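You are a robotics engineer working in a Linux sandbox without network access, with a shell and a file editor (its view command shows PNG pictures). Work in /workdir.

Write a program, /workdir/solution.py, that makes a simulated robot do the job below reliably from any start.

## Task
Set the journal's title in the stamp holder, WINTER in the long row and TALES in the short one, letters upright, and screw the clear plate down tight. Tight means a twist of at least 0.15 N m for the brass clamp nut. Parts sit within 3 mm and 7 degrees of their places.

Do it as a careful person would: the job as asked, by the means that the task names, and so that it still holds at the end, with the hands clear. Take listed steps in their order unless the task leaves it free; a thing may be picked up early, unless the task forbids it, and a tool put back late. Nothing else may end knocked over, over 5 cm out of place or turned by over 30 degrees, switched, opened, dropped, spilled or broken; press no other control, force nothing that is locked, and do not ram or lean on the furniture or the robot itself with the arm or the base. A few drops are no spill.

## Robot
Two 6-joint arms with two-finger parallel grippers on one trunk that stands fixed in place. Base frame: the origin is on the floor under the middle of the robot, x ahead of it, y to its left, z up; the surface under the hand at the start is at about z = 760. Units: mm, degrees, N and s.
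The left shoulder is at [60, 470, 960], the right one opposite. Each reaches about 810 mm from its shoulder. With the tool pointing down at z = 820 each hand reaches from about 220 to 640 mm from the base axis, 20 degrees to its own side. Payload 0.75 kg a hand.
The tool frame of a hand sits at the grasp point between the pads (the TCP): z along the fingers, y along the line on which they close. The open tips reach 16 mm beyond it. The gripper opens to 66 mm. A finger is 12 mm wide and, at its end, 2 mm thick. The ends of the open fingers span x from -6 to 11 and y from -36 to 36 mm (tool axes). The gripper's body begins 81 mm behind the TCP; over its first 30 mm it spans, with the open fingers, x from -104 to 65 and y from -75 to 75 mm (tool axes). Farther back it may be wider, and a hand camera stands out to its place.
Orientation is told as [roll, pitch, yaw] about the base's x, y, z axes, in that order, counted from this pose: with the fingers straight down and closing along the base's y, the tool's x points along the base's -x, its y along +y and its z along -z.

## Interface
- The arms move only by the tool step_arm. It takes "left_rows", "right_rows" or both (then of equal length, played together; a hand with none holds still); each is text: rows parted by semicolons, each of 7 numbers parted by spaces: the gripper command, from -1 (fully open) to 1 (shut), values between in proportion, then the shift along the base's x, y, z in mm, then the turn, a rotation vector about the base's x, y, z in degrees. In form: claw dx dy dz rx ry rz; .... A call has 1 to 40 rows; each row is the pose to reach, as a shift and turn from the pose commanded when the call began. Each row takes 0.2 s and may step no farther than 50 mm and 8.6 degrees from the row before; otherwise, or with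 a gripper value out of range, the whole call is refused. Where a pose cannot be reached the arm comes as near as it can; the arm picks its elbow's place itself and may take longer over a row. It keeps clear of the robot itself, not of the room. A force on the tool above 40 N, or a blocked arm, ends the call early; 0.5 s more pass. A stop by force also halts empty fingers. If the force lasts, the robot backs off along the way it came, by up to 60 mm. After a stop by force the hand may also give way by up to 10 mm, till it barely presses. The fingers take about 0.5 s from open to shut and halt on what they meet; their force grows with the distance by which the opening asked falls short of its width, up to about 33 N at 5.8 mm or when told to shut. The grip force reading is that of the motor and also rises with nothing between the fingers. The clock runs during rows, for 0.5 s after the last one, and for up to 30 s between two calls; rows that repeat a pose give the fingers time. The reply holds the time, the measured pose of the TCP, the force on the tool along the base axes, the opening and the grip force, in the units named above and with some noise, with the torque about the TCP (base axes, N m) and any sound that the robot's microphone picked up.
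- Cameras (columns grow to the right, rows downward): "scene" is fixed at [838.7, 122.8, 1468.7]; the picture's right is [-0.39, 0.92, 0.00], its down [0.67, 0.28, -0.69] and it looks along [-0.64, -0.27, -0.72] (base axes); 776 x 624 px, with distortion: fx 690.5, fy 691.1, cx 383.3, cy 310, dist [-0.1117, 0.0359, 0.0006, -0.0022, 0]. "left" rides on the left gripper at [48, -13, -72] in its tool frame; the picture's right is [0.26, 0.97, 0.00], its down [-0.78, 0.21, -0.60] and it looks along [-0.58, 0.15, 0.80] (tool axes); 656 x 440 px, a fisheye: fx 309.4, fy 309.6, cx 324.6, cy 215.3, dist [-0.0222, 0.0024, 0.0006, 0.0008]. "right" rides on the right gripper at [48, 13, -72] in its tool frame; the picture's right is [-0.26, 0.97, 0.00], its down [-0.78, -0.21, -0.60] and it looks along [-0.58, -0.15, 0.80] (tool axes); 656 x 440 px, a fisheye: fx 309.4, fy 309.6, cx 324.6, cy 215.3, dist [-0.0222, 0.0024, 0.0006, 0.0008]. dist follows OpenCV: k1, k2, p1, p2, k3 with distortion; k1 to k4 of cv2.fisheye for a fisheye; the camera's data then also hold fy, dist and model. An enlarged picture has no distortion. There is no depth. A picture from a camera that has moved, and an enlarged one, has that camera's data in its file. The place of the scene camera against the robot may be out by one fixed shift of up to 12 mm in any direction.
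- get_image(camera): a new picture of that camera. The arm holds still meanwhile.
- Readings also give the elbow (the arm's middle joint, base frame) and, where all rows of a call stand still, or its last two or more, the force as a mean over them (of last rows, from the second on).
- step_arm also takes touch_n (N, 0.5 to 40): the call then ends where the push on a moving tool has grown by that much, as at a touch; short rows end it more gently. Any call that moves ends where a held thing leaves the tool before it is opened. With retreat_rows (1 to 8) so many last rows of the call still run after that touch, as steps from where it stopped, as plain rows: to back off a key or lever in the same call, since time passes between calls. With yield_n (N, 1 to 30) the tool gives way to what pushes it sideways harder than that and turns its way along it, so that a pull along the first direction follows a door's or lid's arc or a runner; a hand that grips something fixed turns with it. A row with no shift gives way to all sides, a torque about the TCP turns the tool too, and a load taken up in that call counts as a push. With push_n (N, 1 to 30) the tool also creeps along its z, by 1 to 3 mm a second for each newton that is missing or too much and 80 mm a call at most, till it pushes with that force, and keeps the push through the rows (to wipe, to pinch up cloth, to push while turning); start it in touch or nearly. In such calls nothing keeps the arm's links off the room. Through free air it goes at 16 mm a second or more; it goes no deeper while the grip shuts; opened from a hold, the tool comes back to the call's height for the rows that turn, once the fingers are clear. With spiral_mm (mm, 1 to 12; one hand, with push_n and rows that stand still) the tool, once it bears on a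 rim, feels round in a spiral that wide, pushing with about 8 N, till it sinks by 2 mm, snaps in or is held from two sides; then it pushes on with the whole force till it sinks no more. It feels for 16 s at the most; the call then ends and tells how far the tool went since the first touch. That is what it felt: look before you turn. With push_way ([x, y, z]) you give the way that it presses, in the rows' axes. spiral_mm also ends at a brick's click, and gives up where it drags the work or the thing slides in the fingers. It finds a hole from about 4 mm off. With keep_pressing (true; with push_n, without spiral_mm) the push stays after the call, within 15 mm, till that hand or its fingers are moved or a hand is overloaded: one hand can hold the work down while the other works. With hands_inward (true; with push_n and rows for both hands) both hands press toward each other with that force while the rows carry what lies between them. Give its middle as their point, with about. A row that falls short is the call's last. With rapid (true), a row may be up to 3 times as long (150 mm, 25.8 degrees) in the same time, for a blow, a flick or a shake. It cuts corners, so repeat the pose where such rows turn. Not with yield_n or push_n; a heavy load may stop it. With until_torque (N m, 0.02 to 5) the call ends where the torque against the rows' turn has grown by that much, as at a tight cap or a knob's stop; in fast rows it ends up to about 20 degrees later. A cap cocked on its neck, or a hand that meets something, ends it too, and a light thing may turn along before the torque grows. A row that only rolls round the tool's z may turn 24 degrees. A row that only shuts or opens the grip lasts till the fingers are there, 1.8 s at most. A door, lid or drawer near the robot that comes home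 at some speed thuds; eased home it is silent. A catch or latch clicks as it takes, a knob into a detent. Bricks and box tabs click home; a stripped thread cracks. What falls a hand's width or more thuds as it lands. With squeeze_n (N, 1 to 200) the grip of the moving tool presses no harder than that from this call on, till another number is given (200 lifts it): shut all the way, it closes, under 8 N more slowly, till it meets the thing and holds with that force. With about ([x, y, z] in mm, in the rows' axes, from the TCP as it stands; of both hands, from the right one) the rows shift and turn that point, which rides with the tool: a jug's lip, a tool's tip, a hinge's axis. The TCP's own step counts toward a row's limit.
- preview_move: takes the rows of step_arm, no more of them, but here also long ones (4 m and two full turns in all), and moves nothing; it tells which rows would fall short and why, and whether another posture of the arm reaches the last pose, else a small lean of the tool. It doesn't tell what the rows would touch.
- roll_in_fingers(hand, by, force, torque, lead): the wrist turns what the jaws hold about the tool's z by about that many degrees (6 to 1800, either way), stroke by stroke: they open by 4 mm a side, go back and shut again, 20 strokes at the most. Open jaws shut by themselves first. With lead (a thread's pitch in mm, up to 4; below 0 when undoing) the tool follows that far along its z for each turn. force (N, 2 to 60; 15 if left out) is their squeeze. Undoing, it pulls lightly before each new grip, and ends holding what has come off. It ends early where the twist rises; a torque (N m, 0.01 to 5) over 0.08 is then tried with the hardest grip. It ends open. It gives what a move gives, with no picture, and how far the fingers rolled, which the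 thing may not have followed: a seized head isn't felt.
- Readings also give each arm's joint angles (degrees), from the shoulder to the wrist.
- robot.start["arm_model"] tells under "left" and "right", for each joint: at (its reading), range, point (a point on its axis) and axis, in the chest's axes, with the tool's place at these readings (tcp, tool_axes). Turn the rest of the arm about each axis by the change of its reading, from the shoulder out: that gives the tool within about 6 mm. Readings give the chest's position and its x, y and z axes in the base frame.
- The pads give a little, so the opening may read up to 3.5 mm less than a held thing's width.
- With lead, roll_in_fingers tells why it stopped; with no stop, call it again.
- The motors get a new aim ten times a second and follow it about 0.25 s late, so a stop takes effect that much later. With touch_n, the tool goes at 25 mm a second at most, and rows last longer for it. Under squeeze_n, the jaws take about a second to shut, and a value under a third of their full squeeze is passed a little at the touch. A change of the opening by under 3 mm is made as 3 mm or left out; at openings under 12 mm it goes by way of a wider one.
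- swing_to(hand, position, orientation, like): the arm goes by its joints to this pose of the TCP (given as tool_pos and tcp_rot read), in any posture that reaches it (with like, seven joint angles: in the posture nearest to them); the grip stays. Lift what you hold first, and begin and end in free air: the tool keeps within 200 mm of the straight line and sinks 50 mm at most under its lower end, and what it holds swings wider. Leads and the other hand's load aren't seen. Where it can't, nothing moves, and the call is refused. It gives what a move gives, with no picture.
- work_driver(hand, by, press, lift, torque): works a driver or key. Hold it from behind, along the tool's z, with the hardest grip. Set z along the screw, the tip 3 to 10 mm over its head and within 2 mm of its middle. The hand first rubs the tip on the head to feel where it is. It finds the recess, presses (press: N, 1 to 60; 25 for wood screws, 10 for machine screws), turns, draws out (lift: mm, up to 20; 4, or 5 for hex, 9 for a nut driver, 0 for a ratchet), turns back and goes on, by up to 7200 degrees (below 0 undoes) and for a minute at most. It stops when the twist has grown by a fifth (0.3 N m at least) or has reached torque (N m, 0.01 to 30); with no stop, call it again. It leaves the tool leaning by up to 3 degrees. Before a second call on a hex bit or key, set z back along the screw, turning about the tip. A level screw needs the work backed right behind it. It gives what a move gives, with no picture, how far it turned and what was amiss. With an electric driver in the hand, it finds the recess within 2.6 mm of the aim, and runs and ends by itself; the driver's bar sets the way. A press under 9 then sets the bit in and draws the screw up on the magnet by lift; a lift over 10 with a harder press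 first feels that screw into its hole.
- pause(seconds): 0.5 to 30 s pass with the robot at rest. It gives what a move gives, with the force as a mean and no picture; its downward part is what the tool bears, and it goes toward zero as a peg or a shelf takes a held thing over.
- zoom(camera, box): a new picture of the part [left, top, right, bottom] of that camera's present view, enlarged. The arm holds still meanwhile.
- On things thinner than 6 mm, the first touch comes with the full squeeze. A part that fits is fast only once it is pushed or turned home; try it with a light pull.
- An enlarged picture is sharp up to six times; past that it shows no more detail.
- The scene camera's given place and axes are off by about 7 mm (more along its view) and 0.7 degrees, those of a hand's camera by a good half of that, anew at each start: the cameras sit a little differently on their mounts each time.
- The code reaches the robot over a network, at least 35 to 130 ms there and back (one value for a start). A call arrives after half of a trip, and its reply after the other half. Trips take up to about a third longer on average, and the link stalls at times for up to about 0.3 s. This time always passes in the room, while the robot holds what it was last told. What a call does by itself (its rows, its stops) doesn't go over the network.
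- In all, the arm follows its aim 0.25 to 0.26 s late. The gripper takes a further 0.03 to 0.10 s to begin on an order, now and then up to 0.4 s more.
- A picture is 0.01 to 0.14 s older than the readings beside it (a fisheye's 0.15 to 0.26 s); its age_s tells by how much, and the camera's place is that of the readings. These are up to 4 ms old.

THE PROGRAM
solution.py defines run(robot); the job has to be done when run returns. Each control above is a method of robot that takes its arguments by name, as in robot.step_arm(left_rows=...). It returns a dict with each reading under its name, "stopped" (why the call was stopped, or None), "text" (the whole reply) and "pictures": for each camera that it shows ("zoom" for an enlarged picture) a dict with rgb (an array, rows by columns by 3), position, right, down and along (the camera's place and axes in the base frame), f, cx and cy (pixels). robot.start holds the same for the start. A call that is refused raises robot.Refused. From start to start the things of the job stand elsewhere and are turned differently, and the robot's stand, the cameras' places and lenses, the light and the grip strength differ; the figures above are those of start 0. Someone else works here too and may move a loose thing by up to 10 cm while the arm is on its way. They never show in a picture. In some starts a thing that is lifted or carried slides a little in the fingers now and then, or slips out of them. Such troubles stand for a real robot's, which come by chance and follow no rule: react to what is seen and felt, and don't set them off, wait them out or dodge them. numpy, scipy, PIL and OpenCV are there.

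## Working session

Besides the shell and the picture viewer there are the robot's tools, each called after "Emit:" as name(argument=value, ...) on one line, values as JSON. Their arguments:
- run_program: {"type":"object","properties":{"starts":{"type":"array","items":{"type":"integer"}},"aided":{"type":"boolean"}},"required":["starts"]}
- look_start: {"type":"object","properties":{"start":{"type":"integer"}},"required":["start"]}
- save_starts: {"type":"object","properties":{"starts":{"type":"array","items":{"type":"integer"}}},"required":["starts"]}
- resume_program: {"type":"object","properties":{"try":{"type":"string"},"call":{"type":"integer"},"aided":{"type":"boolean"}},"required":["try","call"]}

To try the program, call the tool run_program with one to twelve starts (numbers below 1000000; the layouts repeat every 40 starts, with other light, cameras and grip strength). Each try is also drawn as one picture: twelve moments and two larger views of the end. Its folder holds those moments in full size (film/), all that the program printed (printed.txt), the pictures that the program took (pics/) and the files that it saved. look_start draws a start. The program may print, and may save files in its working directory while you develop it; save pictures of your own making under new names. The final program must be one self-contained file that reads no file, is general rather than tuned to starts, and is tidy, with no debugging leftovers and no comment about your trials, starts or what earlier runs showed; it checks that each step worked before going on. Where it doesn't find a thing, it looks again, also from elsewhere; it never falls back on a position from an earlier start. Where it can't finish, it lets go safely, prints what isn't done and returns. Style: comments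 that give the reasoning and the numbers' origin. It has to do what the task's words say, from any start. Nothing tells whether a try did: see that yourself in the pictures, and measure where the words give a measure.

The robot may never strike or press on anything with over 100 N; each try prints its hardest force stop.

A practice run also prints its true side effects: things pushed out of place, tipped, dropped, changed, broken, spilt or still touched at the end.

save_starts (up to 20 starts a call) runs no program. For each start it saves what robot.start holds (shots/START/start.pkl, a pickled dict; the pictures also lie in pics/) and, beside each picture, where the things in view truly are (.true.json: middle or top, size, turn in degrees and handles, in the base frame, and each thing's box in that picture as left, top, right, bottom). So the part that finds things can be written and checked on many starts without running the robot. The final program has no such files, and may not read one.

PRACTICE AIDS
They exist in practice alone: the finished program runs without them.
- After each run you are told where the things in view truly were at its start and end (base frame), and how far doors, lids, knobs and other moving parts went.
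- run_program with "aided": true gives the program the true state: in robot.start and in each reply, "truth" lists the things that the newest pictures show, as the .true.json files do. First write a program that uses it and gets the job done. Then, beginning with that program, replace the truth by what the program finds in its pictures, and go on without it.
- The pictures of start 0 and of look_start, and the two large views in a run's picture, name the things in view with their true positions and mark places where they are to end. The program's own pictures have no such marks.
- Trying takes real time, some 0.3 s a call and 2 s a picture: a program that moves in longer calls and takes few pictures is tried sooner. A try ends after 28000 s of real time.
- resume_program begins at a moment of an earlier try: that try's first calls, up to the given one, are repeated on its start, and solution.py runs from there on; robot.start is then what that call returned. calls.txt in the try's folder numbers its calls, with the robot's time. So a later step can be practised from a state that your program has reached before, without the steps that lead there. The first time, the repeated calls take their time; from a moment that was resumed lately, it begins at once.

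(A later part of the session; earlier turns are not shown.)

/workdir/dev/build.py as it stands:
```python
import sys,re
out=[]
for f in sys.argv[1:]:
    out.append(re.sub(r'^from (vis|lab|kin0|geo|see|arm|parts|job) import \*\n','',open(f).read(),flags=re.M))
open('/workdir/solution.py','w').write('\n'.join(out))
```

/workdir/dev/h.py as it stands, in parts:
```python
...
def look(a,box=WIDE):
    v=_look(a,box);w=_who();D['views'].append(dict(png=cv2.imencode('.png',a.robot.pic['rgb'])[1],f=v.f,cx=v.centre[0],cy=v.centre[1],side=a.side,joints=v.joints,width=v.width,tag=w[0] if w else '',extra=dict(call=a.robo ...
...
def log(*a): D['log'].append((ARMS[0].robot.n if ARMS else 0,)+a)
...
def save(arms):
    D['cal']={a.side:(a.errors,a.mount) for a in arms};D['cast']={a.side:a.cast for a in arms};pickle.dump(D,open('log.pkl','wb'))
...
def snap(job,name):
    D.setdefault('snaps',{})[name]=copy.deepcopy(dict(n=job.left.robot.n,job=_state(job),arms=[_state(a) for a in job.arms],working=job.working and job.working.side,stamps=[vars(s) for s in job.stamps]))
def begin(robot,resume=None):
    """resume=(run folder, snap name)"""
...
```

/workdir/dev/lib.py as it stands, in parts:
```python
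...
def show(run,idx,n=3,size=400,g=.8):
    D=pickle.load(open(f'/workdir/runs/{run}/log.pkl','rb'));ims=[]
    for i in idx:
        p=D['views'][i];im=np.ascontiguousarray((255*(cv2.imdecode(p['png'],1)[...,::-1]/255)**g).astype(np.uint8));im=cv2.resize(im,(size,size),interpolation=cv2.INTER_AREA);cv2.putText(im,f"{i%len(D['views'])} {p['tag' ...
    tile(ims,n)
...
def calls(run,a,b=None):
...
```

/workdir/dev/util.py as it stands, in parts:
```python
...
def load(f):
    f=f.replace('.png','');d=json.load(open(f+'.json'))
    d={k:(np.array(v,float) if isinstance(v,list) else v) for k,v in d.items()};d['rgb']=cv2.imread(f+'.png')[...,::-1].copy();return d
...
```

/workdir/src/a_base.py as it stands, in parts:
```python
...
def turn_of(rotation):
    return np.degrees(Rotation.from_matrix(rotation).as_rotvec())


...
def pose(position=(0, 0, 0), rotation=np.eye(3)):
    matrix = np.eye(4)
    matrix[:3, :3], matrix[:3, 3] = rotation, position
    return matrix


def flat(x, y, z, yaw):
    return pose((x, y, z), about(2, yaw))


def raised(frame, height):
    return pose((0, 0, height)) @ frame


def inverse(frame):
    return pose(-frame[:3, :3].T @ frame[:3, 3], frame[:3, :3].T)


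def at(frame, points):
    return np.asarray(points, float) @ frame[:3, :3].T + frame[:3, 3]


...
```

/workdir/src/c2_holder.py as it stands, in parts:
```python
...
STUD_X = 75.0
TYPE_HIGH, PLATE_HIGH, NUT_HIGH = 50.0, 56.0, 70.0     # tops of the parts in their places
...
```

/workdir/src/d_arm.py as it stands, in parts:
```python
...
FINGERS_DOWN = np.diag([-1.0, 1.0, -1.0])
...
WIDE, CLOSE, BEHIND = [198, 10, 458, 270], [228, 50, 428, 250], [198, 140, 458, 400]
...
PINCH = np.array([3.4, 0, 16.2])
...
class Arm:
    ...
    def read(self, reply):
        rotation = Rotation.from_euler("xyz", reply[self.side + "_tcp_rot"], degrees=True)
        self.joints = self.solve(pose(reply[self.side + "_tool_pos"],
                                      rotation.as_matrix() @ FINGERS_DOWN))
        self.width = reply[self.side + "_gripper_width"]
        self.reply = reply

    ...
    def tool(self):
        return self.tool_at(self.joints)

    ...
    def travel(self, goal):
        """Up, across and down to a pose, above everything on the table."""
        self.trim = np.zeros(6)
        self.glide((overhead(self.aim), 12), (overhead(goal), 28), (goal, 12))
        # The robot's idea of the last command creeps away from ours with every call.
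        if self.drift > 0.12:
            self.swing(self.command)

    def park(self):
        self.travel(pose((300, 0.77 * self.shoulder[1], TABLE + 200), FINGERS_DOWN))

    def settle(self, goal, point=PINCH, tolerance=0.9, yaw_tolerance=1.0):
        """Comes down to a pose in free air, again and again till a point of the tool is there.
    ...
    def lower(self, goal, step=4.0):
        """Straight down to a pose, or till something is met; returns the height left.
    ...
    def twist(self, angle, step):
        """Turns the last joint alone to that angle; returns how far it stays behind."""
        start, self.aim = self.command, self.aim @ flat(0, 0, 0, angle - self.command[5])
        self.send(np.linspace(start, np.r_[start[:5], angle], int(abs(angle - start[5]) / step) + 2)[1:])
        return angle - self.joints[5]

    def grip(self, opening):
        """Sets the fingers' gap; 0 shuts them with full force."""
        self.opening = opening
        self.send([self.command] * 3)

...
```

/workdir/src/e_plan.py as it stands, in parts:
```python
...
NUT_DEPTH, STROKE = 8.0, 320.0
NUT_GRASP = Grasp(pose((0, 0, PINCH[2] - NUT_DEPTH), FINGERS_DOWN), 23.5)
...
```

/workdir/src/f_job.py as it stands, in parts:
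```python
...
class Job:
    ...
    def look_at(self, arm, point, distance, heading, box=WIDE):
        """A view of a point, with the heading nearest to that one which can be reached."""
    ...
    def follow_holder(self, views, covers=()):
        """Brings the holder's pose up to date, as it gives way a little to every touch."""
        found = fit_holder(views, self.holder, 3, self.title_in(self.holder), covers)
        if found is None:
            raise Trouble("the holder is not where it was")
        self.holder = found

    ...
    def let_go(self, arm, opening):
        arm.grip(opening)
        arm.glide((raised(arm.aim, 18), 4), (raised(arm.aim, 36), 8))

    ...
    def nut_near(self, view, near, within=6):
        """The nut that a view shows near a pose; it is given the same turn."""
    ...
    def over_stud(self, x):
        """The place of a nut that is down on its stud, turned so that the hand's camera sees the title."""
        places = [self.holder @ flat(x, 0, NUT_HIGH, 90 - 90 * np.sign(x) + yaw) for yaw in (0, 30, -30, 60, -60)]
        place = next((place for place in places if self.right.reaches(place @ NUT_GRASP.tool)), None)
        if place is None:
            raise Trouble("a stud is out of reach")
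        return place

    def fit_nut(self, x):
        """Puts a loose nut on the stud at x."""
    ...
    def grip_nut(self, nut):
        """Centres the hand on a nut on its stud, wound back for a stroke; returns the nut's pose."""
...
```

```bash
cd /workdir/dev; cat >> lib.py <<'E'
def logs(run,a=0,b=1e9,skip=()):
    D=pickle.load(open(glob.glob(f'/workdir/runs/{run}')[0]+'/log.pkl','rb'))
    def f(x):
        if isinstance(x,np.ndarray) and x.shape==(4,4): return f'{x[:3,3].round(1)}/{turn_of(x[:3,:3]).round(1)}'
        return np.round(x,2) if isinstance(x,(float,np.ndarray)) else x
    for l in D['log']:
        if a<=l[0]<=b and l[1] not in skip: print(*map(f,l))
E
python3 - <<'E'
from lib import *
logs('021_start4',skip=('nut',))
calls('021_start4',-22)
D=pickle.load(open('/workdir/runs/021_start4/log.pkl','rb'));n=len(D['views']);show('021_start4',list(range(4,12))+list(range(n-8,n)),8,230)
E
```

```text
484 plate 0.69 247 [ 0.3 -0.5  0. ]/[ 0. -0. -0.]
487 plate 1.0 111 [ 0.4  0.3 -1.1]/[ 0.  0. -0.]
498 plate 0.98 113 [ 0.9 -0.1 -1. ]/[ 0.1 -0.1  0.1]
500 holder 0.07 0.91371226 11 [-0.4  0.1  0. ]/[ 0.  -0.  -0.1]
508 plate left -0.38
517 plate 0.99 244 [ 0.6 -0.3 -1.5]/[1.5 0.4 0.1]
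532 holder 0.08 0.8694604 6 [ 0.2 -0.   0. ]/[0. 0. 0.]
546 nut left 6.5
550 gap 6.59 [75.8   0.51 76.59] [0.28 0.51 8.39]
557 gap 5.47 [75.84 -0.11 75.47] [-0.25  0.52  9.21]
566 gap 4.97 [75.67 -1.07 74.97] [ 0.38 -0.23  7.68]
573 gap 4.31 [75.82 -1.75 74.3 ] [-0.64  0.27  8.46]
581 gap 3.13 [76.32 -3.66 73.13] [-0.34 -0.2   8.66]
589 gap 1.97 [76.68 -4.66 71.97] [-0.03 -0.11  8.11]
596 gap 1.6 [77.04 -5.53 71.6 ] [-0.5   0.12  8.37]
605 gap 0.38 [76.98 -6.81 70.38] [0.   0.11 8.01]
622 holder 0.09 0.8980668 7 [ 0.8 -3.7  0. ]/[ 0.  0. -3.]
633 nut left 6.37
640 gap 6.82 [-75.22   0.32  76.82] [-0.44  0.28  7.98]
647 gap 6.41 [-75.38  -0.48  76.41] [-0.34 -0.    8.11]
656 gap 4.9 [-75.44  -1.11  74.9 ] [0.43 0.19 7.83]
663 gap 4.27 [-75.48  -1.76  74.27] [ 0.17 -0.11  8.55]
671 gap 2.96 [-75.02  -3.03  72.96] [ 0.22 -0.2   9.35]
678 gap 2.15 [-74.83  -2.98  72.15] [-0.59 -0.01  9.71]
686 gap 1.7 [-75.01  -4.22  71.7 ] [0.32 0.47 6.85]
668 step 1202.4 twist/grip_nut/down l [300.  361.2 960.8] d[-0.  -0.7  0.8] rot0.1 w22.8 F[0.5, 0.8, 0.6] r [ 445.1 -168.8  842.4] d[-1.  -0.3 -0.5] rot0.6 w32.9 F[-1.8, -0.9, -1.8] 
670 zoom  grip_nut/down 
671 step 1205.3 glide/settle/grip_nut r [ 444.  -169.1  842.1] d[-0.1 -0.3  1.2] rot0.3 w32.9 F[0.6, 1.0, -0.5] 
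672 step 1206.7 grip/stroke/down 
673 step 1215.3 twist/stroke/down r [ 443.7 -168.9  841.4] d[-0.3 -0.1  0.5] rot8.2 w22.8 F[0.1, 0.3, 0.4] 
674 step 1216.0 twist/stroke/down 
675 step 1217.4 grip/grip_nut/down 
676 step 1221.4 twist/grip_nut/down r [ 444.5 -168.9  841.6] d[ 0.5 -0.   0.6] rot0.2 w32.9 F[0.0, 0.3, -0.6] 
678 zoom  grip_nut/down 
679 step 1224.3 grip/stroke/down r [ 444.5 -168.7  841.8] d[0.5 0.2 0.8] rot0.3 w22.6 F[-0.8, 0.8, -0.4] 
680 step 1232.9 twist/stroke/down r [ 442.7 -168.1  841. ] d[-1.3  0.8  0.1] rot8.4 w22.6 F[0.4, 0.6, 1.2] 
681 step 1233.6 twist/stroke/down 
682 step 1235.0 grip/grip_nut/down r [ 442.9 -168.1  841.2] d[-1.1  0.8  0.3] rot0.3 w32.7 F[-3.9, -2.0, -2.1] 
683 step 1238.9 twist/grip_nut/down r [ 443.9 -168.9  841.5] d[-0.2 -0.1  0.6] rot0.4 w32.7 F[-1.7, -2.0, -0.2] 
685 zoom  grip_nut/down 
686 step 1241.8 glide/settle/grip_nut r [ 442.4 -168.5  838.3] d[-0.5  0.3 -1.4] rot0.1 w32.7 F[-3.6, -1.4, -0.3] 
687 step 1243.2 grip/stroke/down r [ 442.4 -168.7  838.5] d[-0.5  0.1 -1.2] rot0.0 w22.4 F[-3.8, -3.1, 0.0] 
688 step 1252.2 twist/stroke/down r [ 436.7 -157.2  840. ] d[-6.2 11.6  0.3] rot9.8 w0.0 F[-2.3, -2.5, -1.3] stopped in row 40 (right hand): the held thing left the tool; the commanded pose is now the measured one
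689 swin 1252.9 swing/anchor/twist 
```

View /workdir/dev/p.png

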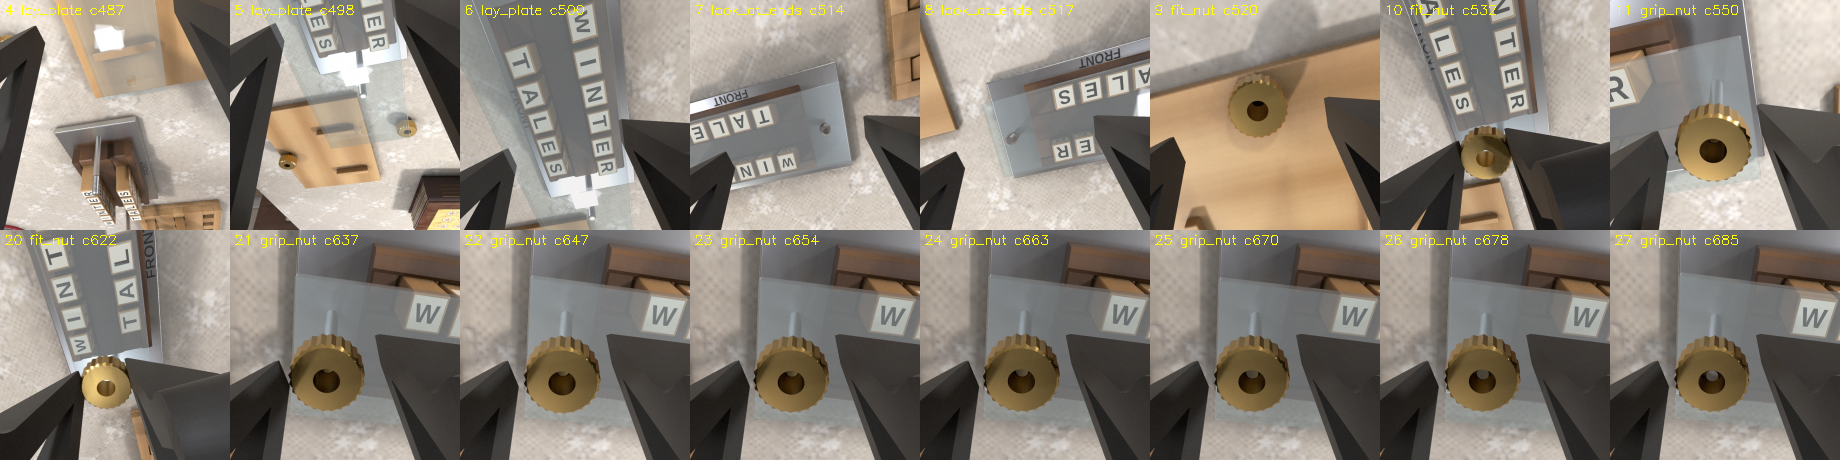

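```bash
cd /workdir/dev; cat > e11.py <<'E'
def off(x): NUT_GRASP.tool=pose((0,0,PINCH[2]-NUT_DEPTH),FINGERS_DOWN)@pose((-x,0,0))
def stroke(job,nut,angle):
    a=job.right;a.grip(0);w=a.width;a.twist(a.command[5]+angle,8);nut=raised(nut,-angle/360)
    v=a.look(CLOSE);n=job.nut_near(v,nut);log('end',at(inverse(job.holder),n[:3,3]),at(inverse(v.tool),n[:3,3]),w,a.width);return nut
def gap(job,nut): return nut[2,3]-job.holder[2,3]-NUT_HIGH
def down(job,nut,g,offs):
    for k in range(12):
        off(offs[min(k,len(offs)-1)]);nut=job.grip_nut(nut);log('gap',gap(job,nut),at(inverse(job.holder),nut[:3,3]),at(inverse(job.right.tool),nut[:3,3]))
        if gap(job,nut)<g+.2: return nut
        nut=stroke(job,nut,min(STROKE,360*(gap(job,nut)-g)))
def tighten(job,nut):
    a=job.right
    for k in range(4):
        nut=job.grip_nut(nut);log('gap',gap(job,nut),at(inverse(job.holder),nut[:3,3]));a.grip(0);lag=0
        while a.command[5]<158:
            lag=a.twist(a.command[5]+(10 if lag<1.3 else 3),4);log('t',a.command[5],lag,a.reply['right_torque'][2],a.width)
            if lag>3.5 or abs(a.reply['right_torque'][2])>.35:
                a.read(a.robot.pause(seconds=2));log('p',a.command[5]-a.joints[5],a.reply['right_torque'][2]);a.look(CLOSE);a.twist(a.joints[5],4);return nut
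def run(robot):
    job=begin(robot,('021_start4','plated'));a=job.right
    try:
        off(2);A=job.fit_nut(STUD_X);snap(job,'onA');a.grip(36)
        for t in range(-160,161,64):
            a.twist(t,20);v=a.look(CLOSE);n=job.nut_near(v,A);log('circle',t,at(inverse(job.holder),n[:3,3]),at(inverse(job.holder),v.tool[:3,3]),at(inverse(v.tool),n[:3,3]))
        A=down(job,A,1.5,[1,1,3.4,3.4,2]);job.let_go(a,50);snap(job,'A')
        job.follow_holder(job.look_at(a,at(job.holder,(0,0,50)),170,-90)+job.look_at(a,at(job.holder,(0,0,50)),170,0))
        B=down(job,job.fit_nut(-STUD_X),1.5,[2]);snap(job,'B');D['AB']=A,B
        tighten(job,B);job.let_go(a,50);snap(job,'Bt')
        a.travel(raised(job.over_stud(STUD_X)@NUT_GRASP.tool,36));A=job.nut_near(a.look(CLOSE),job.over_stud(STUD_X),12);a.grip(NUT_GRASP.opening);a.settle(raised(A@NUT_GRASP.tool,16));a.lower(A@NUT_GRASP.tool)
        tighten(job,A);job.let_go(a,50);a.park()
    except Exception: print(job.left.robot.n,traceback.format_exc()[-300:])
    save(job.arms)
E
python3 build.py ../src/*.py h.py e11.py
```

```text
(no output)
```

Emit:
resume_program(try="runs/021_start4", call=517)

```text
start 4: the program ran to its end; ended at 1112 s after 124 calls; force stops 0; side effects: none; picture: runs/022_start4/film.png
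truly, at the start (base frame, mm): letter a stamp middle [416.0, 53.0, 787.0], turned -90.0 degrees; letter e stamp middle [500.0, -23.0, 781.0], turned 79.0 degrees; letter e stamp middle [416.0, -49.0, 787.0], turned -90.0 degrees; letter i stamp middle [446.0, 48.0, 781.0], turned -18.0 degrees; letter l stamp middle [370.0, 19.0, 787.0], turned -90.0 degrees; letter n stamp middle [370.0, -15.0, 787.0], turned -90.0 degrees; letter r stamp middle [324.0, 53.0, 787.0], turned -90.0 degrees; letter s stamp middle [324.0, 19.0, 787.0], turned -90.0 degrees; letter t stamp middle [324.0, -15.0, 787.0], turned -90.0 degrees; letter t stamp middle [324.0, -49.0, 787.0], turned -90.0 degrees; letter w stamp middle [324.0, -83.0, 787.0], turned -90.0 degrees; clear clamp plate middle [388.0, -475.0, 779.0], turned -90.0 degrees; brass clamp nut middle [476.0, -443.0, 767.0], turned 152.0 degrees; brass clamp nut middle [306.0, -471.0, 775.0], turned -111.0 degrees; letter d stamp middle [416.0, 19.0, 787.0], turned -90.0 degrees; letter o stamp middle [370.0, -49.0, 787.0], turned -90.0 degrees
truly, at the end (base frame, mm): letter a stamp middle [418.0, -227.0, 789.0], turned -93.0 degrees; letter e stamp middle [452.0, -271.0, 789.0], turned -94.0 degrees; letter e stamp middle [416.0, -260.0, 789.0], turned -93.0 degrees; letter i stamp middle [455.0, -220.0, 789.0], turned -93.0 degrees; letter l stamp middle [418.0, -243.0, 789.0], turned -93.0 degrees; letter n stamp middle [454.0, -237.0, 789.0], turned -93.0 degrees; letter r stamp middle [452.0, -288.0, 789.0], turned -93.0 degrees; letter s stamp middle [416.0, -278.0, 789.0], turned -93.0 degrees; letter t stamp middle [420.0, -209.0, 789.0], turned -93.0 degrees; letter t stamp middle [454.0, -254.0, 789.0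], turned -93.0 degrees; letter w stamp middle [456.0, -203.0, 789.0], turned -93.0 degrees; clear clamp plate middle [435.0, -244.0, 813.0], turned 87.0 degrees; brass clamp nut middle [476.0, -443.0, 767.0], turned 152.0 degrees; brass clamp nut middle [431.0, -320.0, 823.0], turned 46.0 degrees; stamp holder middle [436.0, -244.0, 793.0], turned -93.0 degrees; letter h stamp middle [416.0, -83.0, 787.0], turned -90.0 degrees
truly, parts that move: journal cover turns from 0 (shut) to 192 (open) degrees: -0 at the start, -0 to -0 on the way, -0 at the end
641 at(job.holder,(0,0,50)),170,0))
    ~~~~~~~~~~~~~~~~~^^^^^^^^^^^^^^^^^^^^^^^^^^^^^^^^^^^^^^^^^^^^^^^^^^^^^^^^^^^^^^^^^^^^^^^^^^^^^^^^^^^^^^^^^^^^^
  File "solution.py", line 1290, in follow_holder
    raise Trouble("the holder is not where it was")
<run_path>.Trouble: the holder is not where it was
```

```bash
cd /workdir/dev; python3 - <<'E'
from lib import *
logs('022_start4',skip=('nut',))
E
```

```text
530 holder 0.07 0.8683124 6 [0.1 0.1 0. ]/[0. 0. 0.]
541 nut left 5.95
545 circle -160 [75.73 -0.45 76.15] [77.64 -0.61 84.86] [ 0.24 -1.92  8.71]
548 circle -96 [75.87 -0.74 76.16] [77.53 -0.31 84.97] [-1.67 -0.42  8.81]
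551 circle -32 [75.56 -0.76 76.03] [77.42 -0.02 85.09] [-1.08  1.7   9.06]
554 circle 32 [75.68 -0.67 76.27] [77.05 -0.23 85.36] [0.66 1.25 9.1 ]
557 circle 96 [75.58 -0.56 76.47] [77.24 -0.32 85.37] [1.66 0.23 8.91]
560 circle 160 [75.81 -0.44 76.26] [77.24 -0.32 85.37] [ 0.87 -1.14  9.11]
565 gap 6.96 [76.05 -0.15 76.96] [ 0.61 -0.39  8.77]
570 end [75.84 -0.8  75.25] [0.43 0.14 9.91] 22.6 22.6
575 gap 5.24 [76.   -0.7  75.24] [ 0.34 -0.2   8.31]
580 end [75.96 -1.81 74.85] [0.51 0.24 7.68] 22.8 22.8
587 gap 4.88 [76.34 -1.75 74.87] [3.54 0.25 8.41]
592 end [76.95 -3.51 74.02] [3.43 0.17 8.51] 22.8 22.8
599 gap 4.12 [77.39 -3.35 74.12] [ 4.07 -0.08  8.45]
604 end [78.68 -4.77 72.91] [3.82 0.15 8.8 ] 22.6 22.4
608 gap 2.88 [78.78 -4.88 72.88] [2.09 0.37 9.52]
613 end [78.84 -6.33 71.8 ] [1.65 0.14 9.96] 22.2 22.0
619 gap 2.4 [79.1  -6.16 72.4 ] [ 1.64 -0.51  8.91]
624 end [79.75 -8.1  70.99] [1.44 0.13 9.67] 22.0 22.0
632 gap 1.24 [79.74 -7.88 71.24] [ 2.22 -0.04  7.85]
641 holder 0.06 0.071126886 21 [4.6 4.6 1.8]/[ 0.   0.  -2.8]
```

```bash
cd /workdir/dev; python3 - <<'E'
s=open('e11.py').read()
a=s.index("    job=begin(");b=s.index("        B=down(")
s=s[:a]+'''    job=begin(robot,('022_start4','A'));a=job.right
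    try:
        job.holder=job.holder@flat(4.7,-3,0,-2.4)
        off(1)
'''+s[b:]
s=s.replace("1.5,[2]);snap","1.5,[0,0,.7,.7,1]);off(2);snap").replace("job.fit_nut(-STUD_X)","job.fit_nut(-STUD_X)")
s=s.replace("        a.travel(raised(job.over_stud(STUD_X)@NUT_GRASP.tool,36));A=job.nut_near(a.look(CLOSE),job.over_stud(STUD_X),12)","        a.travel(raised(job.over_stud(STUD_X)@NUT_GRASP.tool,36));A=job.nut_near(a.look(CLOSE),job.over_stud(STUD_X),16)")
open('e11.py','w').write(s)
import pickle;print({k:v['n'] for k,v in pickle.load(open('../runs/022_start4/log.pkl','rb'))['snaps'].items()})
E
python3 build.py ../src/*.py h.py e11.py
```

```text
{'onA': 541, 'A': 634}
```

Emit:
resume_program(try="runs/022_start4", call=634)

```text
start 4: the program ran to its end; ended at 1260 s after 90 calls; force stops 0; side effects: none; picture: runs/023_start4/film.png
truly, at the start (base frame, mm): letter a stamp middle [416.0, 53.0, 787.0], turned -90.0 degrees; letter e stamp middle [500.0, -23.0, 781.0], turned 79.0 degrees; letter e stamp middle [416.0, -49.0, 787.0], turned -90.0 degrees; letter i stamp middle [446.0, 48.0, 781.0], turned -18.0 degrees; letter l stamp middle [370.0, 19.0, 787.0], turned -90.0 degrees; letter n stamp middle [370.0, -15.0, 787.0], turned -90.0 degrees; letter r stamp middle [324.0, 53.0, 787.0], turned -90.0 degrees; letter s stamp middle [324.0, 19.0, 787.0], turned -90.0 degrees; letter t stamp middle [324.0, -15.0, 787.0], turned -90.0 degrees; letter t stamp middle [324.0, -49.0, 787.0], turned -90.0 degrees; letter w stamp middle [324.0, -83.0, 787.0], turned -90.0 degrees; clear clamp plate middle [388.0, -475.0, 779.0], turned -90.0 degrees; brass clamp nut middle [476.0, -443.0, 767.0], turned 152.0 degrees; brass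 clamp nut middle [306.0, -471.0, 775.0], turned -111.0 degrees; letter d stamp middle [416.0, 19.0, 787.0], turned -90.0 degrees; letter o stamp middle [370.0, -49.0, 787.0], turned -90.0 degrees
truly, at the end (base frame, mm): letter e stamp middle [450.0, -270.0, 789.0], turned -92.0 degrees; letter i stamp middle [452.0, -219.0, 789.0], turned -92.0 degrees; letter n stamp middle [452.0, -236.0, 789.0], turned -92.0 degrees; letter r stamp middle [450.0, -287.0, 789.0], turned -92.0 degrees; letter t stamp middle [417.0, -209.0, 789.0], turned -92.0 degrees; letter t stamp middle [452.0, -253.0, 789.0], turned -92.0 degrees; letter w stamp middle [453.0, -202.0, 789.0], turned -92.0 degrees; clear clamp plate middle [433.0, -244.0, 813.0], turned 88.0 degrees; brass clamp nut middle [436.0, -168.0, 824.0], turned -161.0 degrees; brass clamp nut middle [431.0, -320.0, 823.0], turned 47.0 degrees; letter h stamp middle [416.0, -83.0, 787.0], turned -90.0 degrees; stamp holder middle [434.0, -244.0, 793.0], turned -92.0 degrees; letter p stamp middle [370.0, -83.0, 787.0], turned -90.0 degrees; letter o stamp middle [370.0, -49.0, 787.0], turned -90.0 degrees; letter stand middle [370.0, -15.0, 768.0], turned -90.0 degrees; letter d stamp middle [416.0, 19.0, 787.0], turned -90.0 degrees
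724  "solution.py", line 1628, in run
    B=down(job,job.fit_nut(-STUD_X),1.5,[0,0,.7,.7,1]);off(2);snap(job,'B');D['AB']=A,B
                                                                                    ^
UnboundLocalError: cannot access local variable 'A' where it is not associated with a value
```

```bash
cd /workdir/dev; python3 - <<'E'
from lib import *
D=pickle.load(open('/workdir/runs/023_start4/log.pkl','rb'))
logs('023_start4',skip=('nut','t'))
print(' '.join(f'{l[0]}:{l[2]:.0f}/{l[3]:.1f}/{l[4]:.2f}' for l in D['log'] if l[1]=='t'))
E
```

```text
649 holder 0.1 0.9297945 7 [-0.8 -1.3  0. ]/[ 0.  0. -1.]
660 nut left 6.37
664 gap 6.38 [-75.79   0.15  76.38] [-0.67 -0.34  9.97]
669 end [-76.1   -1.17  75.58] [-0.63  0.13 10.05] 21.9 21.9
675 gap 5.82 [-76.01  -1.19  75.82] [-0.24  0.35  9.4 ]
680 end [-76.27  -1.49  74.87] [-0.03  0.25  9.38] 21.9 21.9
684 gap 5.0 [-76.24  -1.25  75.  ] [0.45 0.03 9.73]
689 end [-76.24  -1.58  73.9 ] [ 0.23  0.12 10.14] 22.4 22.2
695 gap 4.55 [-76.07  -1.15  74.55] [ 0.49 -0.32  7.98]
700 end [-76.28  -2.1   73.24] [0.12 0.2  8.59] 22.6 22.6
704 gap 3.57 [-76.2   -1.73  73.57] [ 0.43 -0.4   8.96]
709 end [-76.42  -2.61  72.03] [0.19 0.16 9.59] 22.8 22.8
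715 gap 2.17 [-75.84  -2.49  72.17] [ 1.43 -0.21  8.91]
719 end [-76.27  -4.45  71.56] [1.22 0.17 8.89] 22.8 22.6
724 gap 1.13 [-75.81  -4.11  71.13] [0.56 0.11 8.47]
```

```bash
cd /workdir/dev; python3 - <<'E'
s=open('e11.py').read()
a=s.index("    job=begin(");b=s.index("        tighten(job,B)")
s=s[:a]+'''    job=begin(robot,('023_start4','B'));a=job.right
    try:
        off(2);B=job.holder@pose((-75.8,-4.1,71.1))
'''+s[b:]
open('e11.py','w').write(s)
E
python3 build.py ../src/*.py h.py e11.py
```

```text
(no output)
```

Emit:
resume_program(try="runs/023_start4", call=724)

```text
start 4: the program ran to its end; ended at 1426 s after 149 calls; force stops 0; side effects: none; picture: runs/024_start4/film.png
truly, at the start (base frame, mm): letter a stamp middle [416.0, 53.0, 787.0], turned -90.0 degrees; letter e stamp middle [500.0, -23.0, 781.0], turned 79.0 degrees; letter e stamp middle [416.0, -49.0, 787.0], turned -90.0 degrees; letter i stamp middle [446.0, 48.0, 781.0], turned -18.0 degrees; letter l stamp middle [370.0, 19.0, 787.0], turned -90.0 degrees; letter n stamp middle [370.0, -15.0, 787.0], turned -90.0 degrees; letter r stamp middle [324.0, 53.0, 787.0], turned -90.0 degrees; letter s stamp middle [324.0, 19.0, 787.0], turned -90.0 degrees; letter t stamp middle [324.0, -15.0, 787.0], turned -90.0 degrees; letter t stamp middle [324.0, -49.0, 787.0], turned -90.0 degrees; letter w stamp middle [324.0, -83.0, 787.0], turned -90.0 degrees; clear clamp plate middle [388.0, -475.0, 779.0], turned -90.0 degrees; brass clamp nut middle [476.0, -443.0, 767.0], turned 152.0 degrees; brass clamp nut middle [306.0, -471.0, 775.0], turned -111.0 degrees; letter d stamp middle [416.0, 19.0, 787.0], turned -90.0 degrees; letter o stamp middle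 [370.0, -49.0, 787.0], turned -90.0 degrees
truly, at the end (base frame, mm): letter a stamp middle [410.0, -228.0, 789.0], turned -91.0 degrees; letter e stamp middle [445.0, -272.0, 789.0], turned -91.0 degrees; letter e stamp middle [409.0, -262.0, 789.0], turned -91.0 degrees; letter i stamp middle [446.0, -220.0, 789.0], turned -91.0 degrees; letter l stamp middle [410.0, -245.0, 789.0], turned -92.0 degrees; letter n stamp middle [446.0, -237.0, 789.0], turned -92.0 degrees; letter r stamp middle [446.0, -288.0, 789.0], turned -91.0 degrees; letter s stamp middle [409.0, -279.0, 789.0], turned -91.0 degrees; letter t stamp middle [411.0, -211.0, 789.0], turned -91.0 degrees; letter t stamp middle [446.0, -254.0, 789.0], turned -91.0 degrees; letter w stamp middle [447.0, -203.0, 789.0], turned -91.0 degrees; clear clamp plate middle [427.0, -246.0, 813.0], turned 89.0 degrees; brass clamp nut middle [430.0, -169.0, 822.0], turned -10.0 degrees; brass clamp nut middle [427.0, -321.0, 823.0], turned -152.0 degrees; small parts board middle [360.0, -475.0, 768.0], turned -90.0 degrees; stamp holder middle [428.0, -245.0, 793.0], turned -91.0 degrees
```

```bash
cd /workdir/dev; python3 - <<'E'
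from lib import *
D=pickle.load(open('/workdir/runs/024_start4/log.pkl','rb'))
logs('024_start4',skip=('nut','t'))
print(' '.join(f'{l[0]}:{l[2]:.0f}/{l[3]:.1f}/{l[4]:.2f}' for l in D['log'] if l[1]=='t'))
E
```

```text
729 gap 1.56 [-75.65  -4.07  71.56]
768 gap 0.7 [-75.26  -6.97  70.7 ]
802 p 1.84 0.27
822 gap 1.02 [76.35 -0.02 71.02]
866 p 2.1 0.3
731:-150/0.6/0.03 732:-140/0.5/0.05 733:-130/0.4/0.05 734:-120/0.5/0.08 735:-110/0.6/0.12 736:-100/0.4/0.11 737:-90/0.5/0.06 738:-80/0.1/0.02 739:-70/0.3/0.09 740:-60/0.6/0.05 741:-50/0.4/0.07 742:-40/0.6/0.04 743:-30/0.5/0.07 744:-20/0.7/0.08 745:-10/0.5/0.08 746:0/0.7/0.05 747:10/0.5/0.06 748:20/0.5/0.01 749:30/0.5/0.04 750:40/0.7/0.05 751:50/0.4/-0.02 752:60/0.6/0.04 753:70/0.3/0.02 754:80/0.7/0.02 755:90/0.3/0.07 756:100/0.5/0.07 757:110/0.5/0.05 758:120/0.8/0.05 759:130/0.7/0.09 760:140/0.3/0.06 761:150/0.5/0.05 762:160/0.7/0.06 770:-150/0.6/0.06 771:-140/0.4/0.05 772:-130/0.6/0.04 773:-120/0.3/0.05 774:-110/0.7/0.08 775:-100/0.7/0.07 776:-90/0.5/0.09 777:-80/0.4/0.05 778:-70/0.7/0.04 779:-60/0.5/0.08 780:-50/0.5/0.05 781:-40/0.8/0.05 782:-30/0.4/0.04 783:-20/0.5/0.06 784:-10/0.7/0.10 785:0/0.7/0.05 786:10/0.7/0.07 787:20/1.0/0.06 788:30/0.7/0.11 789:40/0.8/0.10 790:50/1.2/0.15 791:60/1.6/0.20 792:63/1.6/0.19 793:66/1.7/0.21 794:69/1.7/0.21 795:72/1.7/0.24 796:75/1.8/0.25 797:78/2.2/0.25 798:81/2.2/0.30 799:84/2.3/0.32 800:87/2.3/0.30 801:90/2.6/0.36 824:-150/0.7/0.07 825:-140/0.8/0.10 826:-130/1.1/0.09 827:-120/0.8/0.08 828:-110/0.7/0.11 829:-100/0.7/0.11 830:-90/1.1/0.15 831:-80/1.1/0.14 832:-70/1.0/0.14 833:-60/1.3/0.18 834:-57/1.1/0.12 835:-47/1.1/0.15 836:-37/1.0/0.12 837:-27/1.4/0.14 838:-24/1.3/0.19 839:-21/1.2/0.13 840:-11/1.5/0.17 841:-8/1.9/0.26 842:-5/1.4/0.15 843:-2/1.4/0.19 844:1/1.6/0.19 845:4/1.6/0.20 846:7/1.4/0.20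 847:10/1.5/0.24 848:13/1.6/0.22 849:16/1.5/0.23 850:19/1.6/0.22 851:22/1.6/0.22 852:25/1.6/0.22 853:28/2.3/0.30 854:31/1.9/0.27 855:34/2.1/0.28 856:37/2.0/0.28 857:40/2.3/0.28 858:43/2.5/0.32 859:46/2.2/0.35 860:49/1.6/0.23 861:52/1.3/0.21 862:55/1.4/0.16 863:58/1.3/0.13 864:68/2.2/0.26 865:71/3.0/0.45
```

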